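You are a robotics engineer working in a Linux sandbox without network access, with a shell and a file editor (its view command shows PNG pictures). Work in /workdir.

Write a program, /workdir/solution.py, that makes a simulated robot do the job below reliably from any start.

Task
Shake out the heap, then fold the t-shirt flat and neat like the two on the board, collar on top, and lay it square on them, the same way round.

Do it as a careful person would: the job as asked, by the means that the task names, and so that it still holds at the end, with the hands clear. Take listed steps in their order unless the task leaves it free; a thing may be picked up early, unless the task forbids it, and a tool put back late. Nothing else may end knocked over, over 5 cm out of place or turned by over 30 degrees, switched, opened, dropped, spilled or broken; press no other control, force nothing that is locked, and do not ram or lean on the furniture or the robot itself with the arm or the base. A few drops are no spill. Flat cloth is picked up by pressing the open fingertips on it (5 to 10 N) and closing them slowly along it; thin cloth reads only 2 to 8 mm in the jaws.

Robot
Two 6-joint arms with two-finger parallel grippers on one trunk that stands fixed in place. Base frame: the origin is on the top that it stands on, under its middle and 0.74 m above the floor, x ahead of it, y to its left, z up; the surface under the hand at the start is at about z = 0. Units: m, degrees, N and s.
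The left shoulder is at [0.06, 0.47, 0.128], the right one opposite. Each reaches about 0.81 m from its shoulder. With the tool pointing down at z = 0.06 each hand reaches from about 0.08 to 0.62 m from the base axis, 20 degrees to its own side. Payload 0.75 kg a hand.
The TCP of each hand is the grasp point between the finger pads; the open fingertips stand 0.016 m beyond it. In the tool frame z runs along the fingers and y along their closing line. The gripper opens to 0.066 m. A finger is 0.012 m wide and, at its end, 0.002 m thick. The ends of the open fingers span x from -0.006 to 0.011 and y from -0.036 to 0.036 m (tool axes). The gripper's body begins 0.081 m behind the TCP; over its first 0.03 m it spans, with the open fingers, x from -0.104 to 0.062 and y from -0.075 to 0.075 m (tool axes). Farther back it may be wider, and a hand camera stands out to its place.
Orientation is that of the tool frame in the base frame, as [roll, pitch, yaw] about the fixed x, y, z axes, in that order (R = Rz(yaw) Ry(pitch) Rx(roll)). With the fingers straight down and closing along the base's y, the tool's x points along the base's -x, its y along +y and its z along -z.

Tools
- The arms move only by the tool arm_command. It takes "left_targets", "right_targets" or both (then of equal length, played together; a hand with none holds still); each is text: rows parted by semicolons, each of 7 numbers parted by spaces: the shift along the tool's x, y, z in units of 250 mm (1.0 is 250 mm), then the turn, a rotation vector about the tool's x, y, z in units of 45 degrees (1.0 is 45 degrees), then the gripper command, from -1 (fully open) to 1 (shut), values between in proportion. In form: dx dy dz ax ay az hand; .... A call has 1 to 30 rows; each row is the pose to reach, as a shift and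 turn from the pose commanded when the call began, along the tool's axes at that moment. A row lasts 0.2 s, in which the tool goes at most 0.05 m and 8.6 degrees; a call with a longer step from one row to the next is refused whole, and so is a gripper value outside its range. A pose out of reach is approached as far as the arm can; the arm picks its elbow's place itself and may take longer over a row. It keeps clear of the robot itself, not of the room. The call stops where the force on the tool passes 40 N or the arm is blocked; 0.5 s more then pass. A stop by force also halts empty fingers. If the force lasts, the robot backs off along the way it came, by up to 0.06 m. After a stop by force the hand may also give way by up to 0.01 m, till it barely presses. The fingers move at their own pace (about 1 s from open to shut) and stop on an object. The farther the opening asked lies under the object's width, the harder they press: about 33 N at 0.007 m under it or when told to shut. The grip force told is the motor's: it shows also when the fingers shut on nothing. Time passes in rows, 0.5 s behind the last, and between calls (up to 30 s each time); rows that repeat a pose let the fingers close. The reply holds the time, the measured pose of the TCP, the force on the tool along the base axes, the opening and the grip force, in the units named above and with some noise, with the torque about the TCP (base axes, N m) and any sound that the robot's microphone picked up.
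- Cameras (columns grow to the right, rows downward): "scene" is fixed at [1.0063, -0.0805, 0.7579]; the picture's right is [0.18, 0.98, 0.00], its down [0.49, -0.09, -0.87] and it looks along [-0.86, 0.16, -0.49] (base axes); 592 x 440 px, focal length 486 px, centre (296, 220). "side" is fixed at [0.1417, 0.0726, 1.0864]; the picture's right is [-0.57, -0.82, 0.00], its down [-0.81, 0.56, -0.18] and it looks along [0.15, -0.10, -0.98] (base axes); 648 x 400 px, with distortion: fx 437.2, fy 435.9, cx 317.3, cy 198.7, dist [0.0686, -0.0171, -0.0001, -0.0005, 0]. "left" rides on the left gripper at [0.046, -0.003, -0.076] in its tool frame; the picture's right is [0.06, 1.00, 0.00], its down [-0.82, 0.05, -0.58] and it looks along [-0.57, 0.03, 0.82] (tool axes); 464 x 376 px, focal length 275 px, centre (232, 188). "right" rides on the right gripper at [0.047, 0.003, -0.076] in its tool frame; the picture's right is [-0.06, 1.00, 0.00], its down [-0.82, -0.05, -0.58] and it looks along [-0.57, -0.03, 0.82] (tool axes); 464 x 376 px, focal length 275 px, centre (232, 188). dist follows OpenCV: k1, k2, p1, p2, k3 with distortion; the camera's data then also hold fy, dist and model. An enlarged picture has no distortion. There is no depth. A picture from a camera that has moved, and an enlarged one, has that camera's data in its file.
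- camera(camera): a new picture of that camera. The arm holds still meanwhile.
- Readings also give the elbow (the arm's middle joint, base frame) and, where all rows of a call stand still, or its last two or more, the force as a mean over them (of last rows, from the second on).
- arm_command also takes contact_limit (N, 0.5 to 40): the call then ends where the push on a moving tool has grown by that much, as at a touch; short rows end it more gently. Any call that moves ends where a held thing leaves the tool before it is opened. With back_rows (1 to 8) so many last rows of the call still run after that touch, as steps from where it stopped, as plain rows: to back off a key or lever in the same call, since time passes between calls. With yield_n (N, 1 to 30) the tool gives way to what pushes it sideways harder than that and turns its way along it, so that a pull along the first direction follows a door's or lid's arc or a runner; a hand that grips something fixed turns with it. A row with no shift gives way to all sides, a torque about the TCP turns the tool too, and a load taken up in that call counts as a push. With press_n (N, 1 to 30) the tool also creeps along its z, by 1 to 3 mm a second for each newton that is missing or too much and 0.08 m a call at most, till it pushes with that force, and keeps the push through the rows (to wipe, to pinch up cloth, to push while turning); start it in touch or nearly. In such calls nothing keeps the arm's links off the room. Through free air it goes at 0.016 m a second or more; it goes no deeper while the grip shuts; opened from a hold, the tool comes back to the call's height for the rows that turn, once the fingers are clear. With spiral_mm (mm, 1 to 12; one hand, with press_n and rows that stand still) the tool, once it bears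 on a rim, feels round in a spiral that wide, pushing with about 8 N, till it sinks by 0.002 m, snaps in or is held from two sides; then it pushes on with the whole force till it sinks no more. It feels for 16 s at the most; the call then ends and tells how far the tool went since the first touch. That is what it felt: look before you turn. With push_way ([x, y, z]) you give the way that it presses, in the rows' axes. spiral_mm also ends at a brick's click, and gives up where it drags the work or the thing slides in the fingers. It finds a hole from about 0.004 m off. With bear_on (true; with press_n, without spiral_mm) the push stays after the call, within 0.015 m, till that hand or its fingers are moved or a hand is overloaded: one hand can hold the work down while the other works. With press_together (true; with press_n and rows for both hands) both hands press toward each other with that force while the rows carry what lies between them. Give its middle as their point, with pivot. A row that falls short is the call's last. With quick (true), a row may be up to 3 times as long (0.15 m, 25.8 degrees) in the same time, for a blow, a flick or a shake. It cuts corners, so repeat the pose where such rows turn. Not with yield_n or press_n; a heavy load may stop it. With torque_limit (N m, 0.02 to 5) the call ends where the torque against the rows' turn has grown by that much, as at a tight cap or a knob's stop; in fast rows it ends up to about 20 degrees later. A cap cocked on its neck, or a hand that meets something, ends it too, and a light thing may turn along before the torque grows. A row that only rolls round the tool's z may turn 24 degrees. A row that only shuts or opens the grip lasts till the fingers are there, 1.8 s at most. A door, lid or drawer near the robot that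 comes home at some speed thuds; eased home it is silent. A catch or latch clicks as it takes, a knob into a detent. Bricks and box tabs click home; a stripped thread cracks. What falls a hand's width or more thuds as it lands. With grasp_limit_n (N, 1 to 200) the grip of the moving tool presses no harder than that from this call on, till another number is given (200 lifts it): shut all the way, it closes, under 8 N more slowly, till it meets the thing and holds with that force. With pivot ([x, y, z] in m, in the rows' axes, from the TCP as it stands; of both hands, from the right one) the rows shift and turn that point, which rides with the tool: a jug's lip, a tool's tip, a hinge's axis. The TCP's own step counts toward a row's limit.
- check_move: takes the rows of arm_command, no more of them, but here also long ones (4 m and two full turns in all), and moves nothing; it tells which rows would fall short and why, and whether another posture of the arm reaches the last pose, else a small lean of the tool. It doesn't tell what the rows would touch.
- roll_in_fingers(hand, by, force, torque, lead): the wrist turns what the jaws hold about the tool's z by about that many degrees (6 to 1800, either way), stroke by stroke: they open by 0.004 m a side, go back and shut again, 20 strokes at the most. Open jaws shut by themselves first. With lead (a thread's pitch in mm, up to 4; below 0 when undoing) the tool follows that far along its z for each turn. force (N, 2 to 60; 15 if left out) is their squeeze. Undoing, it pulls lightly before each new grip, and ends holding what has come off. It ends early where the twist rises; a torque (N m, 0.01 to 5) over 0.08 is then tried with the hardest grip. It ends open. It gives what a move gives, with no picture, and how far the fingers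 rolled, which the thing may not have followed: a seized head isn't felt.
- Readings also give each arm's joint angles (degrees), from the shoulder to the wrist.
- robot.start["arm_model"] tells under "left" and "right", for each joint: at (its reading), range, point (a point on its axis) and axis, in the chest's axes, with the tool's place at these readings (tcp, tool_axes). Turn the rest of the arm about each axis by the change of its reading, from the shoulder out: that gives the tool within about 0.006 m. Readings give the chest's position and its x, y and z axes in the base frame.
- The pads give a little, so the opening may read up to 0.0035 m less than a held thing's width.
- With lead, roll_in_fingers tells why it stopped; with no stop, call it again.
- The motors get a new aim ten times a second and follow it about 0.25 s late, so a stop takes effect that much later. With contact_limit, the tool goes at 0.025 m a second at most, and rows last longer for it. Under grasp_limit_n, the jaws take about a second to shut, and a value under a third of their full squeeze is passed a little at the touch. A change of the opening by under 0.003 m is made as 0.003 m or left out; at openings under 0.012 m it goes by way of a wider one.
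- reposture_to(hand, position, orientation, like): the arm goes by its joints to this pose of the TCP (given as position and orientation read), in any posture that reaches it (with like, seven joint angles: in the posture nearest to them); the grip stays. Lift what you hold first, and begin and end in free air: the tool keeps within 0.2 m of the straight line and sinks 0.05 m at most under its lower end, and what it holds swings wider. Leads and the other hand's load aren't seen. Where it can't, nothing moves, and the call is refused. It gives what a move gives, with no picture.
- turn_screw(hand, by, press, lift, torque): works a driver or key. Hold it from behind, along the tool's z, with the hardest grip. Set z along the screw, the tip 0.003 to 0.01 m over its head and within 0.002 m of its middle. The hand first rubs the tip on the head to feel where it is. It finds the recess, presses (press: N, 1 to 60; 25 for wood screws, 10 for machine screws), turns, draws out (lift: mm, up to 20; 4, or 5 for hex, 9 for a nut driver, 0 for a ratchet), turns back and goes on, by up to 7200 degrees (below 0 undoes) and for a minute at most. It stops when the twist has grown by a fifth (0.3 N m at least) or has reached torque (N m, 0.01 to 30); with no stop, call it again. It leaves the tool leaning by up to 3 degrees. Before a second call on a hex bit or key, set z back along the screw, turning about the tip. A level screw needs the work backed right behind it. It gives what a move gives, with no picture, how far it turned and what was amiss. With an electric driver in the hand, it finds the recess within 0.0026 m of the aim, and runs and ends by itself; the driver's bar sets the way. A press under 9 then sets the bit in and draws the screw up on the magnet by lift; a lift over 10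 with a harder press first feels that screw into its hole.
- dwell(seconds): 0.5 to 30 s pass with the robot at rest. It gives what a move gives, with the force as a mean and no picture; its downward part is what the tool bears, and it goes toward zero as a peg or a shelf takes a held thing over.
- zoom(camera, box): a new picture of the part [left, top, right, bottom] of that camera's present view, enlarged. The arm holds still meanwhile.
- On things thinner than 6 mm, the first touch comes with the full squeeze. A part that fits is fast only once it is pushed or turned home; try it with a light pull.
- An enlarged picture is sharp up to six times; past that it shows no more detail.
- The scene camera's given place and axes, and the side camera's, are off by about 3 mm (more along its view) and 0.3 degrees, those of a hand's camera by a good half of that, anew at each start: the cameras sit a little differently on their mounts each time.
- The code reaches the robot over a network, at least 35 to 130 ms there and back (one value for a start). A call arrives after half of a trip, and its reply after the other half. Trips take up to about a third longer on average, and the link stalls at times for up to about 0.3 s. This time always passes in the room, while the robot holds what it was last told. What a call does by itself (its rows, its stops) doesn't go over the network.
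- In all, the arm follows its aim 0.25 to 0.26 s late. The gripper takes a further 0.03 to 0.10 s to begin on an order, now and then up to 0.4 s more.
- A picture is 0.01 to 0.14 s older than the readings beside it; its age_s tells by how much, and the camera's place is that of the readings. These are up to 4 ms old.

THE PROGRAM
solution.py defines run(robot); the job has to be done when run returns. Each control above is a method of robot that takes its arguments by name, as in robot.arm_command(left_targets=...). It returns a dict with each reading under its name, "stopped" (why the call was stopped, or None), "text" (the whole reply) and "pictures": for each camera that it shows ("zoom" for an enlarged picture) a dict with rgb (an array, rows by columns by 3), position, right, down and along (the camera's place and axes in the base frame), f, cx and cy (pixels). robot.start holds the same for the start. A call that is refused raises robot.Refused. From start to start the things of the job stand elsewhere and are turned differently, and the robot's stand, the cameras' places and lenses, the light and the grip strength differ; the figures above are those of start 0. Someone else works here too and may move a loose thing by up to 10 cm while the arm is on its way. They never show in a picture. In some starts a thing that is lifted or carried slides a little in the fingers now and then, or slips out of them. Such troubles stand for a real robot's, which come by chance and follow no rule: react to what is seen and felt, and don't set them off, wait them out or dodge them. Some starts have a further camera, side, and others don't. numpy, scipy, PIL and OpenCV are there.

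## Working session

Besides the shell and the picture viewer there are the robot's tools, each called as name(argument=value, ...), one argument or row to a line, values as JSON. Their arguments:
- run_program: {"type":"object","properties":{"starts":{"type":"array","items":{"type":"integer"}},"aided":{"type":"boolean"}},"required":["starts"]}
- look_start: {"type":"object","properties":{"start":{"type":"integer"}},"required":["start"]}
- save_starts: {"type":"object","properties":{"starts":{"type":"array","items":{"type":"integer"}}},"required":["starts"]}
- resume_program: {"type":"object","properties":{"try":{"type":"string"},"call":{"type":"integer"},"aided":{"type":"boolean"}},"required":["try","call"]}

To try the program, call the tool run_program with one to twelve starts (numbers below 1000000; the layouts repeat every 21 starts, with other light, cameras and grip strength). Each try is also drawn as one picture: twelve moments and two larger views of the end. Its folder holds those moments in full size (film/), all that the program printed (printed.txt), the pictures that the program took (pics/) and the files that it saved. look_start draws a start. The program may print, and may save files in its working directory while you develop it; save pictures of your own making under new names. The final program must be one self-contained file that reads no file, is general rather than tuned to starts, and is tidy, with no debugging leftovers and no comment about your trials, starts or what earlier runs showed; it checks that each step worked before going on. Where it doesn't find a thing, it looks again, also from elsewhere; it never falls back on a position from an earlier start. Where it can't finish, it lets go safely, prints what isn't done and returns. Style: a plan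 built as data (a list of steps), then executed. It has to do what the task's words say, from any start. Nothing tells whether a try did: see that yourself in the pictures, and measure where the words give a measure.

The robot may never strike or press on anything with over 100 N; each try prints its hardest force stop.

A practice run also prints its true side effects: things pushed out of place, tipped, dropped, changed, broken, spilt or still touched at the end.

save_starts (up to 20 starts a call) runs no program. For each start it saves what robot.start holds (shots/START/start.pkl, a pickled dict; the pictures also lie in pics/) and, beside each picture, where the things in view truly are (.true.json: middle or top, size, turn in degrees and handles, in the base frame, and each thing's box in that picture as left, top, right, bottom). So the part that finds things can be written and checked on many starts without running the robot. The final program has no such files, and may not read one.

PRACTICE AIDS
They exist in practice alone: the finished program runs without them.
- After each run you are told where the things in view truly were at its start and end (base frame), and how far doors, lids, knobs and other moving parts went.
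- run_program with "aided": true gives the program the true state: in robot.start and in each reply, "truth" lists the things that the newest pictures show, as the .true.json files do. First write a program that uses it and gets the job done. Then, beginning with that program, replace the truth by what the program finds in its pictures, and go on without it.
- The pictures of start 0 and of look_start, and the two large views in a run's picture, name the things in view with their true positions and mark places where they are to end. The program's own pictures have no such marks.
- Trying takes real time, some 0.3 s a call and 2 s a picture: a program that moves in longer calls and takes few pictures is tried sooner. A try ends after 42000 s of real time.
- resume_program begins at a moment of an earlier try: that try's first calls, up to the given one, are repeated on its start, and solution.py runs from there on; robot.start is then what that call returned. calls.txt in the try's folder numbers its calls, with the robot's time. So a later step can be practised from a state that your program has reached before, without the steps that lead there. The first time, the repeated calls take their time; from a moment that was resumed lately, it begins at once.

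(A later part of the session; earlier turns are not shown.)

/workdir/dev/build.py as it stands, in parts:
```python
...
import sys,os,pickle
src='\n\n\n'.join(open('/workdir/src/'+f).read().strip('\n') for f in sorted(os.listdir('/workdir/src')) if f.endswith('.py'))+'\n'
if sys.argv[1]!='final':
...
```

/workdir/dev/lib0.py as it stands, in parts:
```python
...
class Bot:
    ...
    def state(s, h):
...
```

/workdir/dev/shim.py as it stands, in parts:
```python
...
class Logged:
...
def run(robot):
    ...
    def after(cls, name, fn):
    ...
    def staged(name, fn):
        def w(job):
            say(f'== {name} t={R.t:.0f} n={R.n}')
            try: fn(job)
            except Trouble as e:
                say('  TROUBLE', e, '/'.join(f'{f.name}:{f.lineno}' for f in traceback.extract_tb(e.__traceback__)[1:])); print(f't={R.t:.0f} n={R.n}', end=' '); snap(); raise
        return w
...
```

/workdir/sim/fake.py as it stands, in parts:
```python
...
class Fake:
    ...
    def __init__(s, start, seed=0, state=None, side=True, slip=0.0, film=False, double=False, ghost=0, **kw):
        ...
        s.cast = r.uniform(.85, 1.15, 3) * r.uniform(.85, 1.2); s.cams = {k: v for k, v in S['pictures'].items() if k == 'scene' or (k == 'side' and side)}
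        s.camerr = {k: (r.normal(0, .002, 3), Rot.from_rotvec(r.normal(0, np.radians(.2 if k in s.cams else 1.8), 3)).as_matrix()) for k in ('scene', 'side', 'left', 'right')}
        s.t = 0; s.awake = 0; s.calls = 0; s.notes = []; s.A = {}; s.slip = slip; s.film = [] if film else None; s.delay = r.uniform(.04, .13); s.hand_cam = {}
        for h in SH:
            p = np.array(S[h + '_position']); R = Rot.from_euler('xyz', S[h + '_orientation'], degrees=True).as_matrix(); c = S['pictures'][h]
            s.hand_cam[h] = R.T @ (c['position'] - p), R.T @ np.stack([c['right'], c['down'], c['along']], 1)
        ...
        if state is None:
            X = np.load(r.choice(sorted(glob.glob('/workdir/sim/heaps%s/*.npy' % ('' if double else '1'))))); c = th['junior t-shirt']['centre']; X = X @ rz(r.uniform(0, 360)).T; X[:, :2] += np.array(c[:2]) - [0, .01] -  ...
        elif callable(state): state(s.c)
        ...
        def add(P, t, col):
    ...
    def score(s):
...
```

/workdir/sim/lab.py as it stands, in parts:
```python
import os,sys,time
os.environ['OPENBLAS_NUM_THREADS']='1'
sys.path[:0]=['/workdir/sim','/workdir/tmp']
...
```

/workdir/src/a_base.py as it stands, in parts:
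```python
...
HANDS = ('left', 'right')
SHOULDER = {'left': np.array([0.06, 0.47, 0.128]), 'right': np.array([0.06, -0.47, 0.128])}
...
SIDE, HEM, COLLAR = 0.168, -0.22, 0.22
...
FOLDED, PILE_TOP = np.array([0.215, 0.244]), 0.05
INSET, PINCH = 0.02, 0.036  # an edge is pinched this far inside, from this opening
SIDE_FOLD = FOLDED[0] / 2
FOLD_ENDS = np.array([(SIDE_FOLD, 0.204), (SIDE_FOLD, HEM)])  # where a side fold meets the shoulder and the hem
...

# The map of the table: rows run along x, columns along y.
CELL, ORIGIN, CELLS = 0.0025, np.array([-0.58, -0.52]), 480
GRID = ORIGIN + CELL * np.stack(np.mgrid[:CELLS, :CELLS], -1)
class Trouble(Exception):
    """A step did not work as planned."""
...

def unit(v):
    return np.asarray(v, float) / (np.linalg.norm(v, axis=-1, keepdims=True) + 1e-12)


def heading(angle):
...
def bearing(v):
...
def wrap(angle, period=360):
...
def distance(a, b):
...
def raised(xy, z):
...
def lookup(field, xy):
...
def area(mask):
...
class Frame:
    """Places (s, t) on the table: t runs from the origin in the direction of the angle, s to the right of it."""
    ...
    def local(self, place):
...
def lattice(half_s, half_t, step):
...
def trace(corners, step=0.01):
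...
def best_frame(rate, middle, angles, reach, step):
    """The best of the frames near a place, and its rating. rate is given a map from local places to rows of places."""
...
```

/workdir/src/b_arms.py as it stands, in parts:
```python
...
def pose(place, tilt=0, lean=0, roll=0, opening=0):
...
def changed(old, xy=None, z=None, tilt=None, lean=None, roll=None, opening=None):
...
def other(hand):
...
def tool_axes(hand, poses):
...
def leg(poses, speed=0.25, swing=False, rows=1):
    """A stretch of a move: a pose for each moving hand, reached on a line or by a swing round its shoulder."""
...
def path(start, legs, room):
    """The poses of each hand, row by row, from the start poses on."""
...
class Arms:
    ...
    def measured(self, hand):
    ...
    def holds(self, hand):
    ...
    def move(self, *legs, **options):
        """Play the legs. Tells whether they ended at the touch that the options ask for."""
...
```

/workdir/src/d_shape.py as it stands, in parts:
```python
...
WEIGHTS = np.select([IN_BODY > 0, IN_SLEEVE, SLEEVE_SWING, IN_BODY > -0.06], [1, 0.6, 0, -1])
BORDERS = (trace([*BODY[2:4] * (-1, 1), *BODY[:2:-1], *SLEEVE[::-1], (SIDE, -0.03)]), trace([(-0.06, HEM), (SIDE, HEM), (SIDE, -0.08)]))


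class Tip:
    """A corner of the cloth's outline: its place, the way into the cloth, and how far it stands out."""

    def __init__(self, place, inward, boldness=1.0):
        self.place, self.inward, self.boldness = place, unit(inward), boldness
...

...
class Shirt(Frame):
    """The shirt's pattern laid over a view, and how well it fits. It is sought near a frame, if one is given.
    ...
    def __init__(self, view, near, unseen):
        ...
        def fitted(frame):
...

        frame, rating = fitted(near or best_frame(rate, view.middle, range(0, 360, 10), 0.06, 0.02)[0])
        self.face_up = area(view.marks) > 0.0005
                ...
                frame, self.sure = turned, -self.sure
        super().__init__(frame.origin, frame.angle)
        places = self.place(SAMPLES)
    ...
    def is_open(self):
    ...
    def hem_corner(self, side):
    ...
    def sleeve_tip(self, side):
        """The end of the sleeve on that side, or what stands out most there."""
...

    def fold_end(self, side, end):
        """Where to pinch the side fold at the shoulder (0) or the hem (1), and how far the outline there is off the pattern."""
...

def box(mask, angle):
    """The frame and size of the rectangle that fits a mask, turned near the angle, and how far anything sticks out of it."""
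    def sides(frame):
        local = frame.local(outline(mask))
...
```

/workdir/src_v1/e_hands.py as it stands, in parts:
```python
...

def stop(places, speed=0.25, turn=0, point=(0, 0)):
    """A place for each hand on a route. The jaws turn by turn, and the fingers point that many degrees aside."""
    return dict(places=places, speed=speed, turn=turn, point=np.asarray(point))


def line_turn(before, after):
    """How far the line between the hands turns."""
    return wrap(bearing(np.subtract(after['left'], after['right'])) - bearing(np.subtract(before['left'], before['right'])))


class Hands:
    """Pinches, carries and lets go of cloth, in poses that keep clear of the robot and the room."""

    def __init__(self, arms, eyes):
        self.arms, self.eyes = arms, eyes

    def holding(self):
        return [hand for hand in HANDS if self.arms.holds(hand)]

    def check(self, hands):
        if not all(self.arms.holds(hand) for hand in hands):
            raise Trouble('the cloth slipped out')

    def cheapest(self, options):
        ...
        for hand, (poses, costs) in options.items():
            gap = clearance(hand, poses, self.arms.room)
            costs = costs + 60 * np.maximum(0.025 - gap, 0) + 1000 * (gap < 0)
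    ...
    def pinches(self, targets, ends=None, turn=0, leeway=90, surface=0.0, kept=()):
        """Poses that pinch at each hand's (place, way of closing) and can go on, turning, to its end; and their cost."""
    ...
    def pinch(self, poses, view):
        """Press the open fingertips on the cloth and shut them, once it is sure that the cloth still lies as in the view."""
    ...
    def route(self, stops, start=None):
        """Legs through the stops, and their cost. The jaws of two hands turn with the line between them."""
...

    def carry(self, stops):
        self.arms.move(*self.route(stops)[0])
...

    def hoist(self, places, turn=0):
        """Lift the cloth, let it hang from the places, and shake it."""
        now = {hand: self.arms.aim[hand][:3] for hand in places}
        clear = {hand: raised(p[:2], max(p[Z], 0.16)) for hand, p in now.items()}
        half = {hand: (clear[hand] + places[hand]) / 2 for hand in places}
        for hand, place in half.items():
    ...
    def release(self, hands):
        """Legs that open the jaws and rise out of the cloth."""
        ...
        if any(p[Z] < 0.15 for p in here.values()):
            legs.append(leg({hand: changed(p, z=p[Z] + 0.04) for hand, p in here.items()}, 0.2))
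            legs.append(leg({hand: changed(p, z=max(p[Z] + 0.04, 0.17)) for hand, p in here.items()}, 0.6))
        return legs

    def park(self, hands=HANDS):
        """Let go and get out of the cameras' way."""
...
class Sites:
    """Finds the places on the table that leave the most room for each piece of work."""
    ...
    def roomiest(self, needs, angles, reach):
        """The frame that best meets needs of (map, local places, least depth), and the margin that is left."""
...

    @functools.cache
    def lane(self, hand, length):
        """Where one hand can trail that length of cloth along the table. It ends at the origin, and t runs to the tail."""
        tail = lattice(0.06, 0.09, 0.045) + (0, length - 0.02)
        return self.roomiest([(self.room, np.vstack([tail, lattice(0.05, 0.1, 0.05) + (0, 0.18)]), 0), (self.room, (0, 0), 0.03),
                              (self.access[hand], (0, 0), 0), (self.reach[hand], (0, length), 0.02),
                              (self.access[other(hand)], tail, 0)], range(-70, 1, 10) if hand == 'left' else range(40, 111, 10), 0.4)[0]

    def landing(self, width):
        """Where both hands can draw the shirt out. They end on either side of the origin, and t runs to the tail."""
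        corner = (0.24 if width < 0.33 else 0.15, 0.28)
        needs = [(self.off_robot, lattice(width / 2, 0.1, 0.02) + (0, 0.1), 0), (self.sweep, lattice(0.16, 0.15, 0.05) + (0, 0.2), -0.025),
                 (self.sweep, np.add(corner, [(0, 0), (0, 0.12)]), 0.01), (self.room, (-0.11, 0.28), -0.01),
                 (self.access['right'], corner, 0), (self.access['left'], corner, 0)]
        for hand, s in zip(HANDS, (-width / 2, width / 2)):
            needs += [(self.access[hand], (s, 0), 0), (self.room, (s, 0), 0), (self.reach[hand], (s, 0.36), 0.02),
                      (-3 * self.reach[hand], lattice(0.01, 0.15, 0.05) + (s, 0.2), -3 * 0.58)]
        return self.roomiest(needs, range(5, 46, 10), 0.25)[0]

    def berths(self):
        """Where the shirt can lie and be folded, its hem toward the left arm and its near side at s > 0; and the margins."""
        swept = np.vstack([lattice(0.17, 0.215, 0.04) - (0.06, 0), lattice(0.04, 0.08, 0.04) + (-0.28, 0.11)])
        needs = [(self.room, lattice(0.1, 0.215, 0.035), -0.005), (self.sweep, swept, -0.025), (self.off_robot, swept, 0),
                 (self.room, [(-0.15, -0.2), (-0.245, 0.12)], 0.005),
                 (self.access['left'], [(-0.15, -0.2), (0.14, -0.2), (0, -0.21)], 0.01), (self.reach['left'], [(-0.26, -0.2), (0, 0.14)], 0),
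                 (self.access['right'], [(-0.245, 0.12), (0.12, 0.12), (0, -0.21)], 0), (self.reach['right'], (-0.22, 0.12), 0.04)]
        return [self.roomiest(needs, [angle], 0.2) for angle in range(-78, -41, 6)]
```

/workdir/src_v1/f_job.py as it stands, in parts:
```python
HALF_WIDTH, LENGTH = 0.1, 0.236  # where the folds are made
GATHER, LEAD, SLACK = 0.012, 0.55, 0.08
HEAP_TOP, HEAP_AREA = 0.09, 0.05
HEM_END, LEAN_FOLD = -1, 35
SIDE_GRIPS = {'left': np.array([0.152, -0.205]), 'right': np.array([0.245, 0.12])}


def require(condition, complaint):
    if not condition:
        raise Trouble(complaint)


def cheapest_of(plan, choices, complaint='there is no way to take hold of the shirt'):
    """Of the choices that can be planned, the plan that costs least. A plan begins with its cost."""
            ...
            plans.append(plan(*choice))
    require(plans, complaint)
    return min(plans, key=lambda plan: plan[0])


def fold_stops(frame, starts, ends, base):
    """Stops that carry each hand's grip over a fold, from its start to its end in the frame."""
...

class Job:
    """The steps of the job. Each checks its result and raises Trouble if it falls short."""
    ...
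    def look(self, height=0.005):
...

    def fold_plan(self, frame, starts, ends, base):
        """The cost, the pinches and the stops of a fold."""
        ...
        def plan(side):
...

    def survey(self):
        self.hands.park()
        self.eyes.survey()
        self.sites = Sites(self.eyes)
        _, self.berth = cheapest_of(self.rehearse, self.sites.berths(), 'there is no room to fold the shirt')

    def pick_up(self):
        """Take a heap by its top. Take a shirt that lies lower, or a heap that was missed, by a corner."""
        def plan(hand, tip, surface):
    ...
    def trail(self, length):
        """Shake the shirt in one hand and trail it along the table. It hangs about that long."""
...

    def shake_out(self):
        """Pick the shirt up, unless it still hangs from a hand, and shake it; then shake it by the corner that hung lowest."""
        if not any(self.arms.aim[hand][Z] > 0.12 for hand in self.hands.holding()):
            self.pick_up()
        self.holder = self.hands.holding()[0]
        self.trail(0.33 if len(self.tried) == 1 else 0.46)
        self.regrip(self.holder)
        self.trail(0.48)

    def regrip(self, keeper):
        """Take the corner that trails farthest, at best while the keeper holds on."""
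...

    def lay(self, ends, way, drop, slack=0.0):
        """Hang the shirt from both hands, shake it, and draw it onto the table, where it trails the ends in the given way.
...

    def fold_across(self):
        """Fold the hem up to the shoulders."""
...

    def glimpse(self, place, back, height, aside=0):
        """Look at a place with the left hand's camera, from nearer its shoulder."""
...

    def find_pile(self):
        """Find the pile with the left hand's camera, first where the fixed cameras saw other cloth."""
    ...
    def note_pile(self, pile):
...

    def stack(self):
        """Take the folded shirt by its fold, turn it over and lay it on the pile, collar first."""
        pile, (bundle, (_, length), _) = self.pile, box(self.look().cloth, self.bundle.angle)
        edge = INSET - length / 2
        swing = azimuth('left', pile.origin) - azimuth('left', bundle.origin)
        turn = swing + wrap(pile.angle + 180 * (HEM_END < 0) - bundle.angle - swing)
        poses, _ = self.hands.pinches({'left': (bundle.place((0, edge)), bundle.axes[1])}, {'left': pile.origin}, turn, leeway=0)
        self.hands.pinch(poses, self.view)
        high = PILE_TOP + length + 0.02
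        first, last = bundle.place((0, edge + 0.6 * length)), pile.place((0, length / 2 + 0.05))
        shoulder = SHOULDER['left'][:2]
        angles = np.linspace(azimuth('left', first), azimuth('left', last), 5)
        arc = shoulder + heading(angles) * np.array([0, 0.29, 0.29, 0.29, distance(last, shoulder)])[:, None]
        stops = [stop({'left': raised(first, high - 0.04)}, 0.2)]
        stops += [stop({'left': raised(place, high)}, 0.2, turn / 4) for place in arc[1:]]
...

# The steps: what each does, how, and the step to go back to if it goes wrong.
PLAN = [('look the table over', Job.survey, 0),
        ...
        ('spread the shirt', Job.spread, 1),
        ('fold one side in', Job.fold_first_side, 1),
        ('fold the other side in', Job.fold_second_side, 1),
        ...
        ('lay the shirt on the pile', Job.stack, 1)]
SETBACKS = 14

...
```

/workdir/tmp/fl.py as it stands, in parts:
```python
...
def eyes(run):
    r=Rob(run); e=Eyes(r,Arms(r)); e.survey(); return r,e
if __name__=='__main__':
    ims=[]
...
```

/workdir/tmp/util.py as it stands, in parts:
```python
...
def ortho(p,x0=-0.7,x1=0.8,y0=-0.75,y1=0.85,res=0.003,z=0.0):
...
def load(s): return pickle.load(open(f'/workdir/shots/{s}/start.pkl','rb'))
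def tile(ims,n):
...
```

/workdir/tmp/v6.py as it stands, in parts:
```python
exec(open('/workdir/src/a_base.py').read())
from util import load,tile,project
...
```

View /workdir/tmp/o.png

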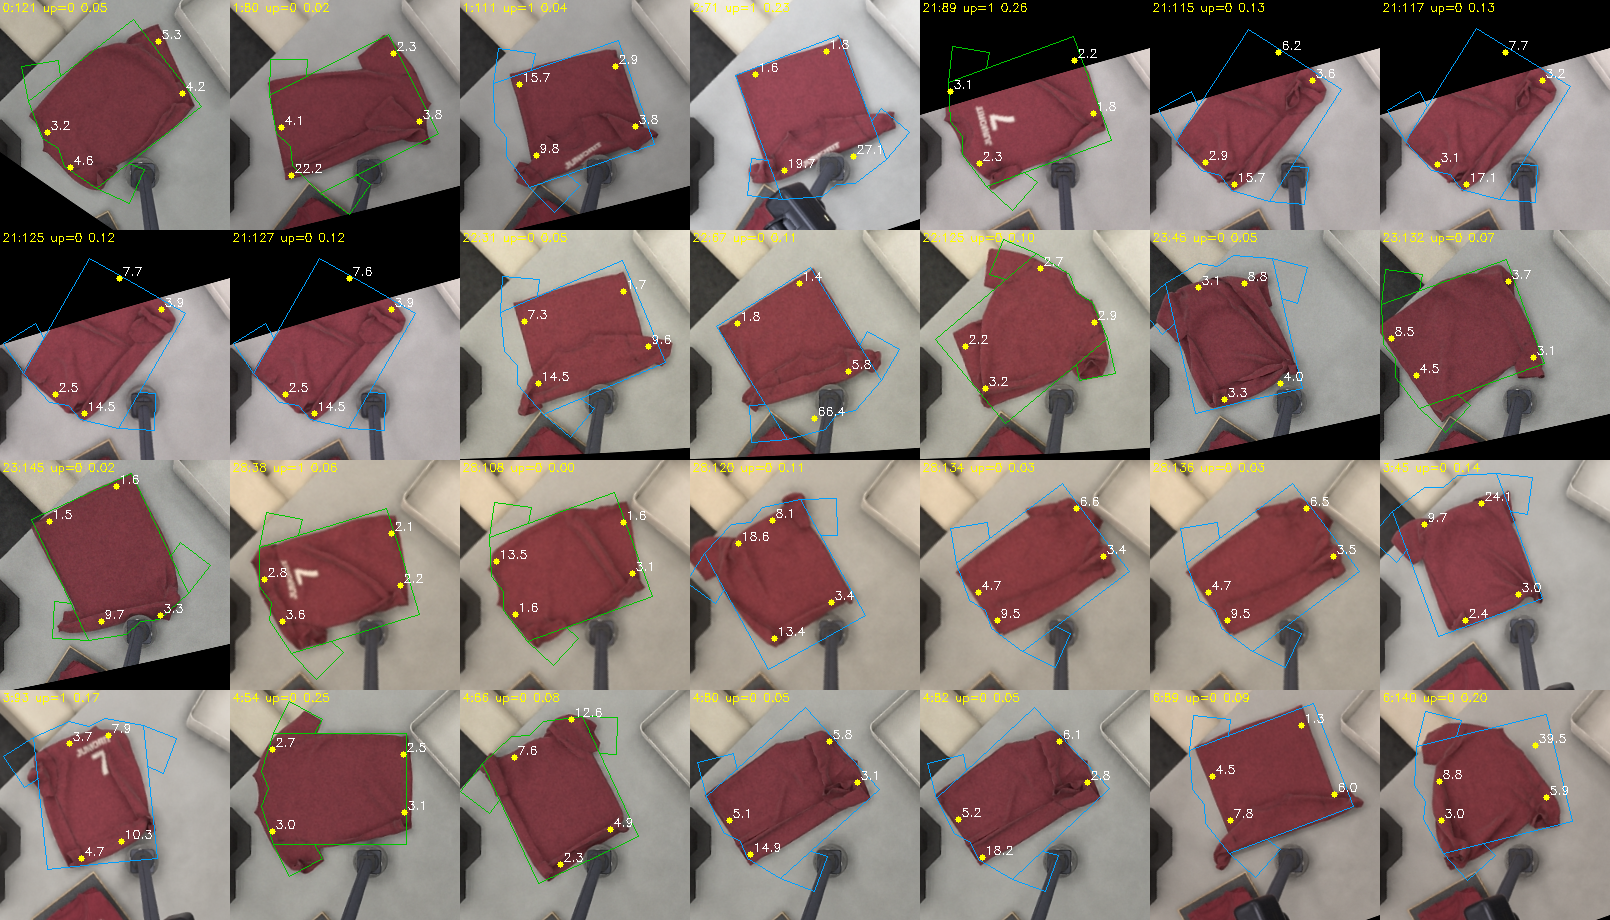

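```bash
cd /workdir; python - <<'E'
def sub(f,a,b):
    s=open(f).read(); assert s.count(a)==1,(f,a,s.count(a)); open(f,'w').write(s.replace(a,b))
def cut(f,a,b,new):
    s=open(f).read(); i=s.index(a); j=s.index(b,i) if b else len(s); open(f,'w').write(s[:i]+new+s[j:])
f='src/a_base.py'
cut(f,"SIDE_FOLD = ","\n# The map","""SIDE_FOLD, CREST = FOLDED[0] / 2, PINCH / 2  # a pinch takes that much cloth up between the fingers
FOLD_GRIPS = np.array([0.184, -0.2])  # how far along a side fold it is held, at the shoulder and at the hem
SIDE_GRIPS = np.array([(0.245, 0.12), (0.154, -0.206)])  # where a side is held, by its sleeve and by its hem corner
""")
f='src/d_shape.py'
cut(f,"BORDERS = ","\n\n\nclass Tip","HEM_CORNER = trace([(-0.04, HEM), (SIDE, HEM), (SIDE, 0.02)]) - (SIDE, HEM)")
cut(f,"        frame, rating = fitted(near or","        super().__init__","""        def merit(fit):
            frame, rating = fit
            return rating + (np.clip(2 * frame.local(self.mark)[1], -0.1, 0.1) if self.face_up else 0)

        self.face_up = area(view.marks) > 0.0005
        self.mark = GRID[view.marks].mean(0) if self.face_up else None
        first = fitted(near or best_frame(rate, view.middle, range(0, 360, 10), 0.06, 0.02)[0])
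        turned = fitted(Frame(first[0].origin, first[0].angle + 180))
        frame, _ = first if merit(first) + 0.05 * (near is not None) >= merit(turned) else turned
""")
cut(f,"    def fold_end(","\n\ndef box(",'''    def side_fold(self, side):
        """Where to pinch the fold on that side, at the shoulder and at the hem, and how little that side looks as it should.
        The fold runs along the side seam, and the print shows where the middle of the chest is."""
        border = HEM_CORNER * (side, 1)

        def rate(place):
            return -np.minimum(abs(lookup(self.depth, place(border))), 0.012).mean(1)

        def edge(s, ts):
            return ts[np.argmax(lookup(self.depth, corner.place(np.column_stack([np.full(len(ts), s), ts]))) > 0)]

        corner, _ = best_frame(rate, self.place((side * SIDE, HEM)), self.angle + np.arange(-18, 19, 3), 0.048, 0.008)
        corner, rating = best_frame(rate, corner.origin, corner.angle + np.arange(-3, 3.1, 1), 0.008, 0.002)
        chest = corner.local(self.mark)[0]
        upper, lower = chest + side * SIDE_FOLD, side * (SIDE_FOLD - SIDE)
        top, bottom = edge(upper, np.arange(0.5, 0.3, -0.001)), edge(lower, np.arange(-0.03, 0.06, 0.001))
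        flaws = -rating / 0.005, abs(chest + side * SIDE) / 0.035, abs(top - bottom - np.ptp(FOLD_GRIPS) - 2 * INSET + 0.015) / 0.04
        return corner.place([(upper, top - INSET), (lower, bottom + INSET)]), max(flaws)
''')
f='src/e_hands.py'
cut(f,"def stop(","class Hands",'''def stop(places, speed=0.25, turn=0, point=(0, 0)):
    """A place for each hand on a route. The jaws turn by turn, and the fingers point that many degrees aside."""
    return dict(places=places, speed=speed, turn=turn, point=np.asarray(point))


def line_turn(before, after):
    """How far the line between the hands turns."""
    return wrap(bearing(np.subtract(after['left'][:2], after['right'][:2])) - bearing(np.subtract(before['left'][:2], before['right'][:2])))


def abreast(frame, width, t, z):
    """Places for the two hands side by side in a frame, each at its own t and z if two are given."""
    return dict(zip(HANDS, raised(frame.place(np.column_stack([(-width / 2, width / 2), np.broadcast_to(t, 2)])), z)))


def along_fold(strip, upper, s, z, span):
    """Places for the two hands on a line along the shirt: the upper hand at the shoulder, the other at the hem."""
    ts = FOLD_GRIPS.mean() + np.array([span, -span]) / 2
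    return {hand: raised(strip.place((s, t)), z) for hand, t in zip((upper, other(upper)), ts)}


''')
cut(f,"    def carry(","    def hoist(",'''    def carry(self, stops, exact=False):
        """Carry the cloth through the stops. To end exactly, halt short of the last and make up for how far the arms are off."""
        legs, _ = self.route(stops)
        if exact:
            before, last = [self.arms.aim, *(stretch['poses'] for stretch in legs)][-2:]
            legs[-1] = dict(legs[-1], poses={hand: p + (before[hand] - p) * 0.03 / distance(before[hand][:3], p[:3]) for hand, p in last.items()})
            self.arms.move(*legs)
            taut = unit(self.arms.aim['left'][:3] - self.arms.aim['right'][:3]) * (len(last) == 2)
            for hand, p in last.items():
                off = self.arms.aim[hand][:3] - self.arms.measured(hand)[:3]
                p[:3] += off - (off @ taut) * taut
            legs = [leg(last, 0.1)]
        self.arms.move(*legs)
        self.check(stops[0]['places'])

''')
sub(f,"def hoist(self, places, turn=0):","def hoist(self, places):")
sub(f,"""        clear = {hand: raised(p[:2], max(p[Z], 0.16)) for hand, p in now.items()}
""","""        turn = line_turn(now, places) if len(places) == 2 else 0
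        clear = {hand: raised(p[:2], max(p[Z], 0.16)) for hand, p in now.items()}
""")
sub(f,"""            legs.append(leg({hand: changed(p, z=p[Z] + 0.04) for hand, p in here.items()}, 0.2))
            legs.append(leg({hand: changed(p, z=max(p[Z] + 0.04, 0.17)) for hand, p in here.items()}, 0.6))
""","""            back = {hand: p - pose(0.035 * tool_axes(hand, p[None])[0, :, 2] - (0, 0, 0.005)) for hand, p in here.items()}
            legs += [leg(back, 0.2), leg({hand: changed(p, z=max(p[Z], 0.17)) for hand, p in back.items()}, 0.6)]
""")
cut(f,"    def berths(",None,'''    @functools.cache
    def berth(self, upper):
        """Like a landing, for a shirt that is held by one side, with its sleeve in the upper hand. Its far side is to be pinched next."""
        def places(local):
            s, t = np.transpose(local)
            return np.stack([(t - SIDE_GRIPS[:, 1].mean()) * (1 if upper == 'right' else -1), SIDE_GRIPS[1, 0] - s], -1)

        body = lattice(0.16, 0.21, 0.04)
        needs = [(self.off_robot, places(body), 0), (self.sweep, places(np.vstack([body, (-0.25, 0.12)])), -0.015)]
        for hand, t, end in zip((upper, other(upper)), FOLD_GRIPS, ((0.2, SIDE_GRIPS[0, 1]), SIDE_GRIPS[1])):
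            grips = places([(-SIDE_FOLD, t), end])
            needs += [(self.access[hand], grips, 0.02), (self.room, grips, 0.02), (self.reach[hand], grips, 0.06)]
        return self.roomiest(needs, range(5, 46, 10), 0.25)[0]

    @functools.cache
    def strip(self, upper, side):
        """Where the shirt can be laid down from the fold on that side, with its shoulder in the upper hand."""
        needs = [(self.room, lattice(0.11, 0.22, 0.04), 0), (self.sweep, (side * 0.13, 0.12), 0)]
        for hand, t in zip((upper, other(upper)), FOLD_GRIPS):
            needs += [(self.access[hand], (side * 0.09, t), 0.02), (self.access[hand], (-side * 0.11, t), -0.06),
                      (self.reach[hand], [(side * 0.12, t), (-side * 0.11, t)], 0.05)]
        needs += [(self.access[hand], (s, -0.02), 0.03) for hand, s in zip(HANDS, (-0.09, 0.09))]
        return self.roomiest(needs, range(-60, -29, 10) if upper == 'right' else range(95, 126, 10), 0.15)[0]

    def dock(self):
        """Where both hands can draw the fold of the doubled shirt toward the passage beside the mast. t runs to the collar."""
        needs = [(self.room, lattice(0.11, 0.13, 0.04) + (0, 0.13), 0), (self.reach['right'], (0.09, RUN_UP), 0.05),
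                 (GRID[..., 0], (0.09, 0), 0.015), (-GRID[..., 0], (0.09, 0), -0.065), (self.access['right'], (0.09, 0), 0),
                 (-self.reach['left'], lattice(0.001, 0.1, 0.05) + (-0.09, 0.1), -0.57)]
        return self.roomiest(needs, [8], 0.25)[0]
''')
sub(f,"PARK = ","RUN_UP = 0.29  # it takes that far to lay the doubled shirt down\nPARK = ")
f='src/f_job.py'
cut(f,"HALF_WIDTH, LENGTH","\n\n\ndef require","""HEAP_TOP, HEAP_AREA = 0.09, 0.05
TURN_HEIGHT, LENGTH = 0.197, 0.238  # the hands turn back at that height to make the second side fold; the cross fold is that far from the collar
STRETCH, LEAN_BACK, HANG, EDGE = 0.006, 35, 0.26, 0.02""")
cut(f,"def fold_stops(","class Job",'''def tow_path(start, goal, hitch, room):
    """Places along which to pull a bundle by a hitch so that it swings from its frame into the goal's; and its angles there."""
    first, last, bar = start.place(hitch), goal.place(hitch), bearing(hitch) - 90
    bends = lattice(70, 70, 5) + bearing(last - first)
    arms = 0.38 * distance(first, last) * heading(bends)
    share = np.linspace(0, 1, 25)[:, None, None]
    paths = (1 - share) ** 2 * ((1 + 2 * share) * first + 3 * share * arms[:, 0]) + share ** 2 * ((3 - 2 * share) * last - 3 * (1 - share) * arms[:, 1])
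    angles, steering = [np.full(len(bends), float(start.angle))], []
    for step in np.diff(paths, axis=0):
        steering.append(wrap(bearing(step) - bar - angles[-1]))
        angles.append(angles[-1] + np.degrees(np.sin(np.radians(steering[-1])) * distance(step, 0) / DRAWBAR))
    angles = np.array(angles)
    s, t = (lattice(*FOLDED / 2, 0.06) - hitch).T[..., None, None, None]
    lack = np.maximum(0.01 - lookup(room, paths + s * heading(angles - 90) + t * heading(angles)).min(0), 0)
    best = np.argmin(abs(wrap(angles[-1] - goal.angle)) / 2 + (np.square(steering) / 400).mean(0) + 60 * lack.sum(0))
    return paths[::4, best], angles[::4, best]


''')
sub(f,"STRETCH, LEAN_BACK","DRAWBAR = 0.21  # a towed bundle swings like a trailer of that length\nSTRETCH, LEAN_BACK")
cut(f,"    def fold_plan(","    def pick_up(",'''    def survey(self):
        self.hands.park()
        self.eyes.survey()
        self.sites = Sites(self.eyes)

''')
cut(f,"    def shake_out(","    def regrip(",'''    def shake_out(self):
        """Pick the shirt up, unless it still hangs from a hand, and shake it; then shake it by the corner that hung lowest."""
        if not any(self.arms.aim[hand][Z] > 0.12 for hand in self.hands.holding()):
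            self.pick_up()
        self.holder = self.hands.holding()[0]
        self.trail(0.33 if len(self.tried) == 1 else 0.46)
        self.regrip(self.holder)
        self.trail(0.48)

''')
cut(f,"    def lay(","    def glimpse(",'''    def lay(self, landing, width, drop, rises=(0, 0)):
        """Hang the shirt from both hands, that far apart and each higher by its rise, shake it, and draw it onto the table.
        It hangs that far down, and must not touch before the hands move toward the landing."""
        def outward(height):
            for aside, back, turn in sorted(itertools.product(np.arange(-10, 11, 2), range(30), (0, -12, -24)), key=lambda o: np.abs(o) @ (1.5, 1, 0.2)):
                frame = Frame(landing.place((aside / 100, 0.42 - back / 100)), landing.angle + turn)
                there = abreast(frame, width, 0, np.add(height, rises))
                reached = all(distance(p, SHOULDER[hand]) < 0.765 and distance(p[:2], SHOULDER[hand][:2]) > 0.23 for hand, p in there.items())
                if reached and lookup(self.eyes.sweep, frame.place(lattice(0.15, 0.01, 0.05))).min() > 0:
                    return there, 0.42 - back / 100
            raise Trouble('there is no room to hang the shirt')

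        self.hands.hoist(outward(max(drop + 0.04, 0.47))[0])
        start, travel = outward(drop + 0.02)
        stops = [stop(start, 0.3, line_turn(self.arms.aim, start))]
        above = abreast(landing, width, 0, np.add(max(drop - 1.05 * travel, 0.08), rises))
        stops += [stop(above, 0.25, line_turn(start, above)), stop(abreast(landing, width, np.divide(rises, -2), 0.03), 0.2)]
        self.hands.carry(stops)
        self.view = self.eyes.look()
        self.tail, self.unseen = landing, landing.local(GRID)[..., 1] < 0.02

    def spread(self):
        """Change grips, corner by corner, till the shirt lies open."""
        for kept in ('left', 'left', 'right', 'left', 'right'):
            self.regrip(kept)
            width = min(round(distance(self.arms.aim['left'][:3], self.arms.aim['right'][:3]), 2), 0.52)
            self.lay(self.sites.landing(width), width, 0.37 if width > 0.42 else 0.49)
            self.shirt = Shirt(self.view, None, self.unseen)
            if self.shirt.is_open():
                return
        raise Trouble('the shirt does not open')

    def side_plan(self, side, upper):
        """The cost and the pinches of taking a side of the shirt, its sleeve with the upper hand, to lay it out afresh."""
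        shirt, berth = self.shirt, self.sites.berth(upper)
        places = {upper: shirt.sleeve_tip(side).grip, other(upper): shirt.hem_corner(side).grip}
        require(all(lookup(self.eyes.room, place) > 0 for place in places.values()), 'those corners cannot be taken')
        ends = abreast(berth, np.ptp(SIDE_GRIPS[:, 1]), 0, 0)
        turn = line_turn(places, ends)
        require(abs(turn) < 125, 'the arms would cross')
        poses, cost = self.hands.pinches({hand: (place, shirt.axes[0]) for hand, place in places.items()}, ends, turn)
        ends_face_up = shirt.face_up == ((side > 0) == (upper == 'right'))
        return cost + 20 * (not ends_face_up) + 4 * (upper == 'left'), poses, upper

    def fold_plan(self, side, upper):
        """The cost and the pinches of taking the shirt by the fold on that side, its shoulder with the upper hand."""
        require(self.shirt.face_up, 'the shirt lies face down')
        grips, flaw = self.shirt.side_fold(side)
        require(flaw < 1 and lookup(self.eyes.room, grips).min() > 0.005, 'that side does not lie flat on the table')
        places = dict(zip((upper, other(upper)), grips))
        ends = along_fold(self.sites.strip(upper, side), upper, side * SIDE_FOLD, 0, np.ptp(FOLD_GRIPS))
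        turn = line_turn(places, ends)
        require(abs(turn) < 125, 'the arms would cross')
        across = heading(bearing(grips[0] - grips[1]) + 90)
        poses, cost = self.hands.pinches({hand: (place, across) for hand, place in places.items()}, ends, turn, leeway=15)
        return cost + 5 * flaw, poses, upper, side

    def take_by_fold(self):
        """Lay the shirt out from one side or the other till it lies face up and can be taken by a side fold. Tells how it is held."""
        choices = list(itertools.product((-1, 1), HANDS))
        for _ in range(5):
            self.shirt = Shirt(self.look(), self.shirt, self.unseen)
            require(self.shirt.is_open(), 'the shirt does not lie open')
            with contextlib.suppress(NoWay):
                _, poses, upper, side = cheapest_of(self.fold_plan, choices)
                self.hands.pinch(poses, self.view)
                return upper, side
            _, poses, upper = cheapest_of(self.side_plan, choices)
            self.hands.pinch(poses, self.view)
            berth, way = self.sites.berth(upper), 1 if upper == 'right' else -1
            self.lay(berth, np.ptp(SIDE_GRIPS[:, 1]), 0.42, [np.ptp(SIDE_GRIPS[:, 0]) * (hand == upper) for hand in HANDS])
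            self.shirt = Frame(berth.place((-way * SIDE_GRIPS[:, 1].mean(), SIDE_GRIPS[1, 0])), berth.angle - 90 * way)
        raise Trouble('the shirt does not come to lie face up')

    def fold_sides(self):
        """Hang the shirt from one side fold and lay it down to and fro, which folds both sides under."""
        upper, side = self.take_by_fold()
        strip = self.sites.strip(upper, side)
        span = max(distance(self.arms.aim['left'][:3], self.arms.aim['right'][:3]), np.ptp(FOLD_GRIPS)) + STRETCH
        back = -side * LEAN_BACK * strip.axes[0]

        def at(s, z):
            return along_fold(strip, upper, side * s, z, span)

        self.hands.hoist(at(0.07, 0.48))
        self.hands.carry([stop(at(0.13, 0.385), 0.2)])
        self.hands.carry([stop(at(-SIDE_FOLD, TURN_HEIGHT), 0.15)], exact=True)
        self.hands.carry([stop(at(-0.025, 0.13), 0.15, point=back / 2), stop(at(SIDE_FOLD - CREST, 0.018), 0.15, point=back)], exact=True)
        self.bundle, self.size, jutting = box(self.look().cloth, strip.angle)
        require(abs(self.size[0] - FOLDED[0]) < 0.022 and jutting[0] < 0.02, 'the sides are not folded in neatly')

    def fold_across(self):
        """Hang the shirt from its middle and draw it down with the hem half underneath. The left hand holds on."""
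        strip, size, _ = box(self.look().cloth, self.bundle.angle)
        fold, dock, width = Frame(strip.place((0, size[1] / 2 - LENGTH)), strip.angle), self.sites.dock(), size[0] - 2 * EDGE
        turn = wrap(dock.angle - fold.angle)
        grips = {hand: (place[:2], fold.axes[1]) for hand, place in abreast(fold, width, 0, 0).items()}
        self.hands.pinch(self.hands.pinches(grips, abreast(dock, width, 0.1, 0), turn, leeway=0)[0], self.view)
        width += STRETCH
        stops, steps = [stop(abreast(fold, width, 0, HANG), 0.15)], int(abs(turn) / 35) + 1
        for share in np.arange(1, steps + 1) / steps:
            frame = Frame(fold.origin + (dock.place((0, RUN_UP)) - fold.origin) * share, fold.angle + turn * share)
            stops.append(stop(abreast(frame, width, 0, HANG + (0.245 - HANG) * share), 0.15, turn / steps))
        self.hands.carry(stops)
        back = LEAN_BACK * dock.axes[1]
        self.hands.carry([stop(abreast(dock, width, 0.06, 0.055), 0.13, point=back / 2), stop(abreast(dock, width, 0, 0.025), 0.1, point=back / 2)])
        self.hands.park(['right'])
        self.hitch = np.array([-width / 2, CREST - FOLDED[1] / 2])
        self.bundle, self.size, jutting = box(self.eyes.look(0.012).cloth, dock.angle)
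        require(abs(self.size - FOLDED).max() < 0.022 and jutting.max() < 0.02, 'the shirt is not folded square')
        self.bundle = Frame(self.arms.aim['left'][:2] - self.hitch @ dock.axes, dock.angle)

''')
cut(f,"    def stack(","# The steps",'''    def stack(self):
        """Tow the folded shirt onto the pile by the corner that the left hand holds."""
        places, angles = tow_path(self.bundle, self.pile, self.hitch, self.sites.off_robot / 4)
        heights = [PILE_TOP + 0.03] * (len(places) - 2) + [PILE_TOP + 0.018]
        self.hands.carry([stop({'left': raised(place, z)}, 0.12, turn, LEAN_BACK / 2 * heading(angle))
                          for place, z, turn, angle in zip(places[1:], heights, np.diff(angles), angles[1:])], exact=True)
        self.arms.move(*self.hands.release(['left']))

    def inspect(self):
        for view in ((0.2, 0.27, 0.08), (0.2, 0.27, -0.08), (0.15, 0.15, 0)):
            self.glimpse(self.pile.origin, *view)


''')
cut(f,"        ('fold one side in'","SETBACKS","""        ('fold the sides under', Job.fold_sides, 1),
        ('find the pile', Job.find_pile, 4),
        ('fold the shirt across', Job.fold_across, 1),
        ('lay the shirt on the pile', Job.stack, 1),
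        ('check the pile', Job.inspect, 7)]
""")
sub(f,"    require(plans, complaint)\n","    if not plans:\n        raise NoWay(complaint)\n")
sub('src/a_base.py','''def unit(v):''','''class NoWay(Trouble):
    """None of the ways to do a thing can be planned."""


def unit(v):''')
sub('src/e_hands.py',"    def landing(self, width):","    @functools.cache\n    def landing(self, width):")
E
cat > sim/h.py <<'E'
"""stand-in harness: python h.py FIRST LAST flat|heap|strip start:seed ... [K=V ...]"""
import sys,os,time,traceback,pickle
os.environ['OPENBLAS_NUM_THREADS']='1'
sys.path[:0]=['/workdir/sim','/workdir/tmp']
import numpy as np,cv2
cv2.setNumThreads(1)
from fake import Fake
from util import tile
def build(over={}):
    G={}
    for f in sorted(os.listdir('/workdir/src')):
        if f.endswith('.py'): exec(compile(open('/workdir/src/'+f).read(),f,'exec'),G)
    G.update(over); return G
def play(start,seed,state,first,last,over={},cl={},film=False):
    G=build(over); par=dict(bend=.008,comp=.12,shear=1.); par.update(cl)
    r=Fake(start,seed,None,film=film,**par); job=G['Job'](r); ims=[]; log=[]
    def snap(tag,c=(.13,.1),w=.8):
        a=r.top(c,w,over.get('PX',200)).copy(); cv2.putText(a,f'{start}:{seed} {tag} {r.t:.0f}',(2,11),0,.38,(255,255,0),1); ims.append(a)
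    req=G['require']
    def soft(c,m):
        if not c and sys._getframe(1).f_code.co_name in('fold_sides','fold_across') and not over.get('STRICT'): log.append('!'+m)
        else: req(c,m)
    G['require']=soft
    co=G['cheapest_of']
    def co2(plan,choices,*m):
        why=[]
        def p2(*c):
            try: o=plan(*c); why.append(round(float(o[0]),1)); return o
            except G['Trouble'] as e: why.append(str(e)[-14:]); raise
        try: return co(p2,choices,*m)
        finally:
            if over.get('WHY') : log.append(why)
    G['cheapest_of']=co2
    ch=G['Hands'].cheapest
    def ch2(self,options):
        try: return ch(self,options)
        except G['Trouble']:
            if over.get('WHY',0)>1: log.append({h:(p[0,:3].round(2).tolist(),round(float(G['clearance'](h,p,self.arms.room).max()),3),round(float(abs(p[:,5]).min()))) for h,(p,c) in options.items()})
            raise
    G['Hands'].cheapest=ch2
    for nm in('lay','trail'):
        def w(self,*a,_f=getattr(G['Job'],nm),_n=nm): _f(self,*a); snap(_n)
        setattr(G['Job'],nm,w)
    ok=True
    try:
        job.survey(); log.clear()
        if state is not None:
            state(r.c,job)
            for i in range(30): r.c.step()
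            if first>1: job.view=job.eyes.look(); job.unseen=job.view.cloth&False; job.shirt=G['Shirt'](job.view,None,job.unseen)
        for i in range(first,last+1):
            name,fn,_=G['PLAN'][i]
            if fn.__name__=='find_pile':
                if over.get('TRUEPILE',1): job.note_pile(G['Frame'](r.pile[:2]-r.A['left']['off'][:2],r.pyaw+90))
                else: fn(job); log.append(f"pile err {np.round((job.pile.origin-r.pile[:2]+r.A['left']['off'][:2])*1000)} {G['wrap'](job.pile.angle-r.pyaw-90):.1f}")
                continue
            fn(job)
            if i>=6: snap('end',r.pile[:2],.45); log.append(str(r.score()))
            elif i>2: snap(name[:14]); log.append(f'size {job.size.round(3)}')
    except G['Trouble'] as e:
        ok=False; log.append('TROUBLE '+str(e)+' @'+'/'.join(f'{f.name}:{f.lineno}' for f in traceback.extract_tb(e.__traceback__)[1:])); snap('trouble')
    return dict(ok=ok,log=log,ims=ims,r=r,job=job,G=G)
def parse(av):
    over={};cl={};jobs=[]
    for a in av:
        if '=' in a:
            k,v=a.split('='); (cl if k in('bend','mu','mug','th','shear','comp','slip','side','ghost','double') else over)[k]=eval(v)
        else: jobs.append(tuple(map(int,a.split(':'))))
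    return over,cl,jobs
def one(a):
    (start,seed),first,last,mode,over,cl=a; t0=time.time(); rg=np.random.RandomState(seed)
    def flat(c,job):
        ang=[115,-60,25,205][seed%4]+rg.uniform(-8,8); c.flat([(.2,.12),(.2,.13),(.23,.17),(.2,.15)][seed%4],ang,up=bool(seed//4%2))
    try: o=play(start,seed,flat if mode=='flat' else None,first,last,over,cl,film=over.get('FILM',0))
    except Exception: return f'{start}:{seed} CRASH '+traceback.format_exc()[-700:],[],[]
    r=o['r']; return f"{start}:{seed} t={r.t:.0f} awake={r.awake:.0f} calls={r.calls} wall={time.time()-t0:.0f} {o['log']} {r.notes[:5]}",o['ims'],[a for t,a in r.film or []]
if __name__=='__main__':
    from multiprocessing import Pool
    first,last,mode=int(sys.argv[1]),int(sys.argv[2]),sys.argv[3]; over,cl,jobs=parse(sys.argv[4:])
    with Pool(2) as p: res=p.map(one,[(j,first,last,mode,over,cl) for j in jobs],1)
    n=max(max(len(x[1]) for x in res),1); ims=[]
    for t,a,f in res: print(t); ims+=a+[np.zeros((1,1,3),'u1')]*(n-len(a))
    if n<=4: n*=2
    cv2.imwrite('/workdir/tmp/'+over.get('OUT','o')+'.png',tile(ims,n)[...,::-1])
    if res[0][2]: cv2.imwrite('/workdir/tmp/f.png',tile(res[0][2][:63],9)[...,::-1])
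E
cat > tmp/sites.py <<'E'
import sys,pickle,time; sys.path[:0]=['/workdir/sim']
from h import build
import numpy as np
G=build()
class Rob:
    def __init__(s,n): s.start=pickle.load(open(f"/workdir/shots/{n}/start.pkl",'rb'))
    def camera(s,camera): return s.start
for n in map(int,sys.argv[1:]):
    r=Rob(n); e=G['Eyes'](r,G['Arms'](r)); e.survey(); S=G['Sites'](e); m=[]; ro=S.roomiest
    def rr(*a): f,x=ro(*a); m.append(f'({f.origin[0]:.2f},{f.origin[1]:.2f},{f.angle},{x*1000:.0f})'); return f,x
    S.roomiest=rr; t=time.time()
    S.berth('right');S.berth('left');[S.strip(u,s) for u in('right','left') for s in(-1,1)];S.dock(); print(n,*m,f'{time.time()-t:.1f}s')
E
cd tmp; python sites.py 0 3 7 12 14 18 19
```

```text
0 (0.10,0.02,42,33) (0.09,-0.00,29,12) (0.20,0.09,-33,15) (0.21,0.10,-60,52) (0.21,0.11,118,47) (0.17,0.11,108,25) (0.04,0.19,2,2) 0.1s
3 (0.06,0.05,25,8) (0.17,-0.04,35,-14) (0.22,0.09,-60,47) (0.21,0.10,-63,58) (0.23,0.10,122,54) (0.22,0.10,122,54) (0.02,-0.18,14,12) 0.1s
7 (0.08,0.02,42,6) (0.09,-0.01,29,9) (0.21,0.10,-60,6) (0.19,0.11,-60,22) (0.18,0.11,115,28) (0.21,0.11,122,16) (0.06,0.02,2,1) 0.1s
12 (0.08,0.03,45,-51) (0.10,0.01,38,-89) (0.14,0.13,-24,-34) (0.17,0.13,-63,-24) (0.15,0.12,122,-24) (0.10,0.13,89,-27) (0.04,0.19,2,2) 0.1s
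14 (0.15,0.01,48,8) (0.13,-0.01,35,-9) (0.20,0.09,-63,38) (0.23,0.09,-53,61) (0.23,0.09,125,56) (0.19,0.10,115,36) (0.02,-0.19,14,15) 0.1s
18 (0.08,0.04,42,-37) (0.06,0.02,31,-58) (0.15,0.13,-24,-43) (0.18,0.12,-66,-13) (0.17,0.14,115,-12) (0.09,0.12,89,-32) (0.04,0.19,2,3) 0.1s
19 (0.03,0.06,32,-24) (0.06,0.02,28,-38) (0.20,0.11,-57,-25) (0.17,0.12,-66,4) (0.15,0.12,115,4) (0.09,0.12,89,-25) (0.05,0.04,2,-1) 0.1s
```

```bash
cd /workdir; python - <<'E'
s=open('src/e_hands.py').read()
s=s.replace("(self.access['right'], (0.09, 0), 0),\n","(GRID[..., 1], (0.09, 0), 0.085),\n"); open('src/e_hands.py','w').write(s)
E
cat > tmp/sites2.py <<'E'
import sys,pickle,time; sys.path[:0]=['/workdir/sim']
from h import build,tile
import numpy as np,cv2
from util import ortho
G=build(); ims=[]
class Rob:
    def __init__(s,n): s.start=pickle.load(open(f"/workdir/shots/{n}/start.pkl",'rb'))
    def camera(s,camera): return s.start
for n in map(int,sys.argv[1:]):
    r=Rob(n); e=G['Eyes'](r,G['Arms'](r)); e.survey(); S=G['Sites'](e); px=300; w=.9; c=(.13,.08)
    o=lambda k:ortho(r.start['pictures'][k],c[0]-w/2,c[0]+w/2,c[1]-w/2,c[1]+w/2,w/px,0)[:px,:px]
    a=o('side'); im=np.where(a.sum(2,keepdims=True)>0,a,o('scene')).copy(); P=lambda p:(np.array([c[1]-p[...,1],c[0]-p[...,0]]).T*px/w+px/2).astype('i4')
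    cv2.polylines(im,[P(G['outline'](e.table))],True,(255,255,0),1)
    R=np.array([(-1,-1),(1,-1),(1,1),(-1,1)])
    for side,col in((-1,(0,255,0)),(1,(0,120,0))): cv2.polylines(im,[P(S.strip('right',side).place(R*(.1075,.22)))],True,col,1)
    cv2.polylines(im,[P(S.dock().place(R*(.1075,.12)+(0,.12)))],True,(0,0,255),1)
    b=S.berth('right'); f=G['Frame'](b.place((.043,.154)),b.angle-90)
    for sg in(-1,1): cv2.polylines(im,[P(f.place(G[k]*(sg,1))) for k in('BODY','SLEEVE')],False,(255,0,0),1)
    cv2.putText(im,str(n),(2,14),0,.5,(255,255,0),1); ims.append(im)
cv2.imwrite('/workdir/tmp/o.png',tile(ims,5)[...,::-1])
E
cd tmp; python sites2.py 0 5 7 10 11 12 17 18 19 20
```

```text
(no output)
```

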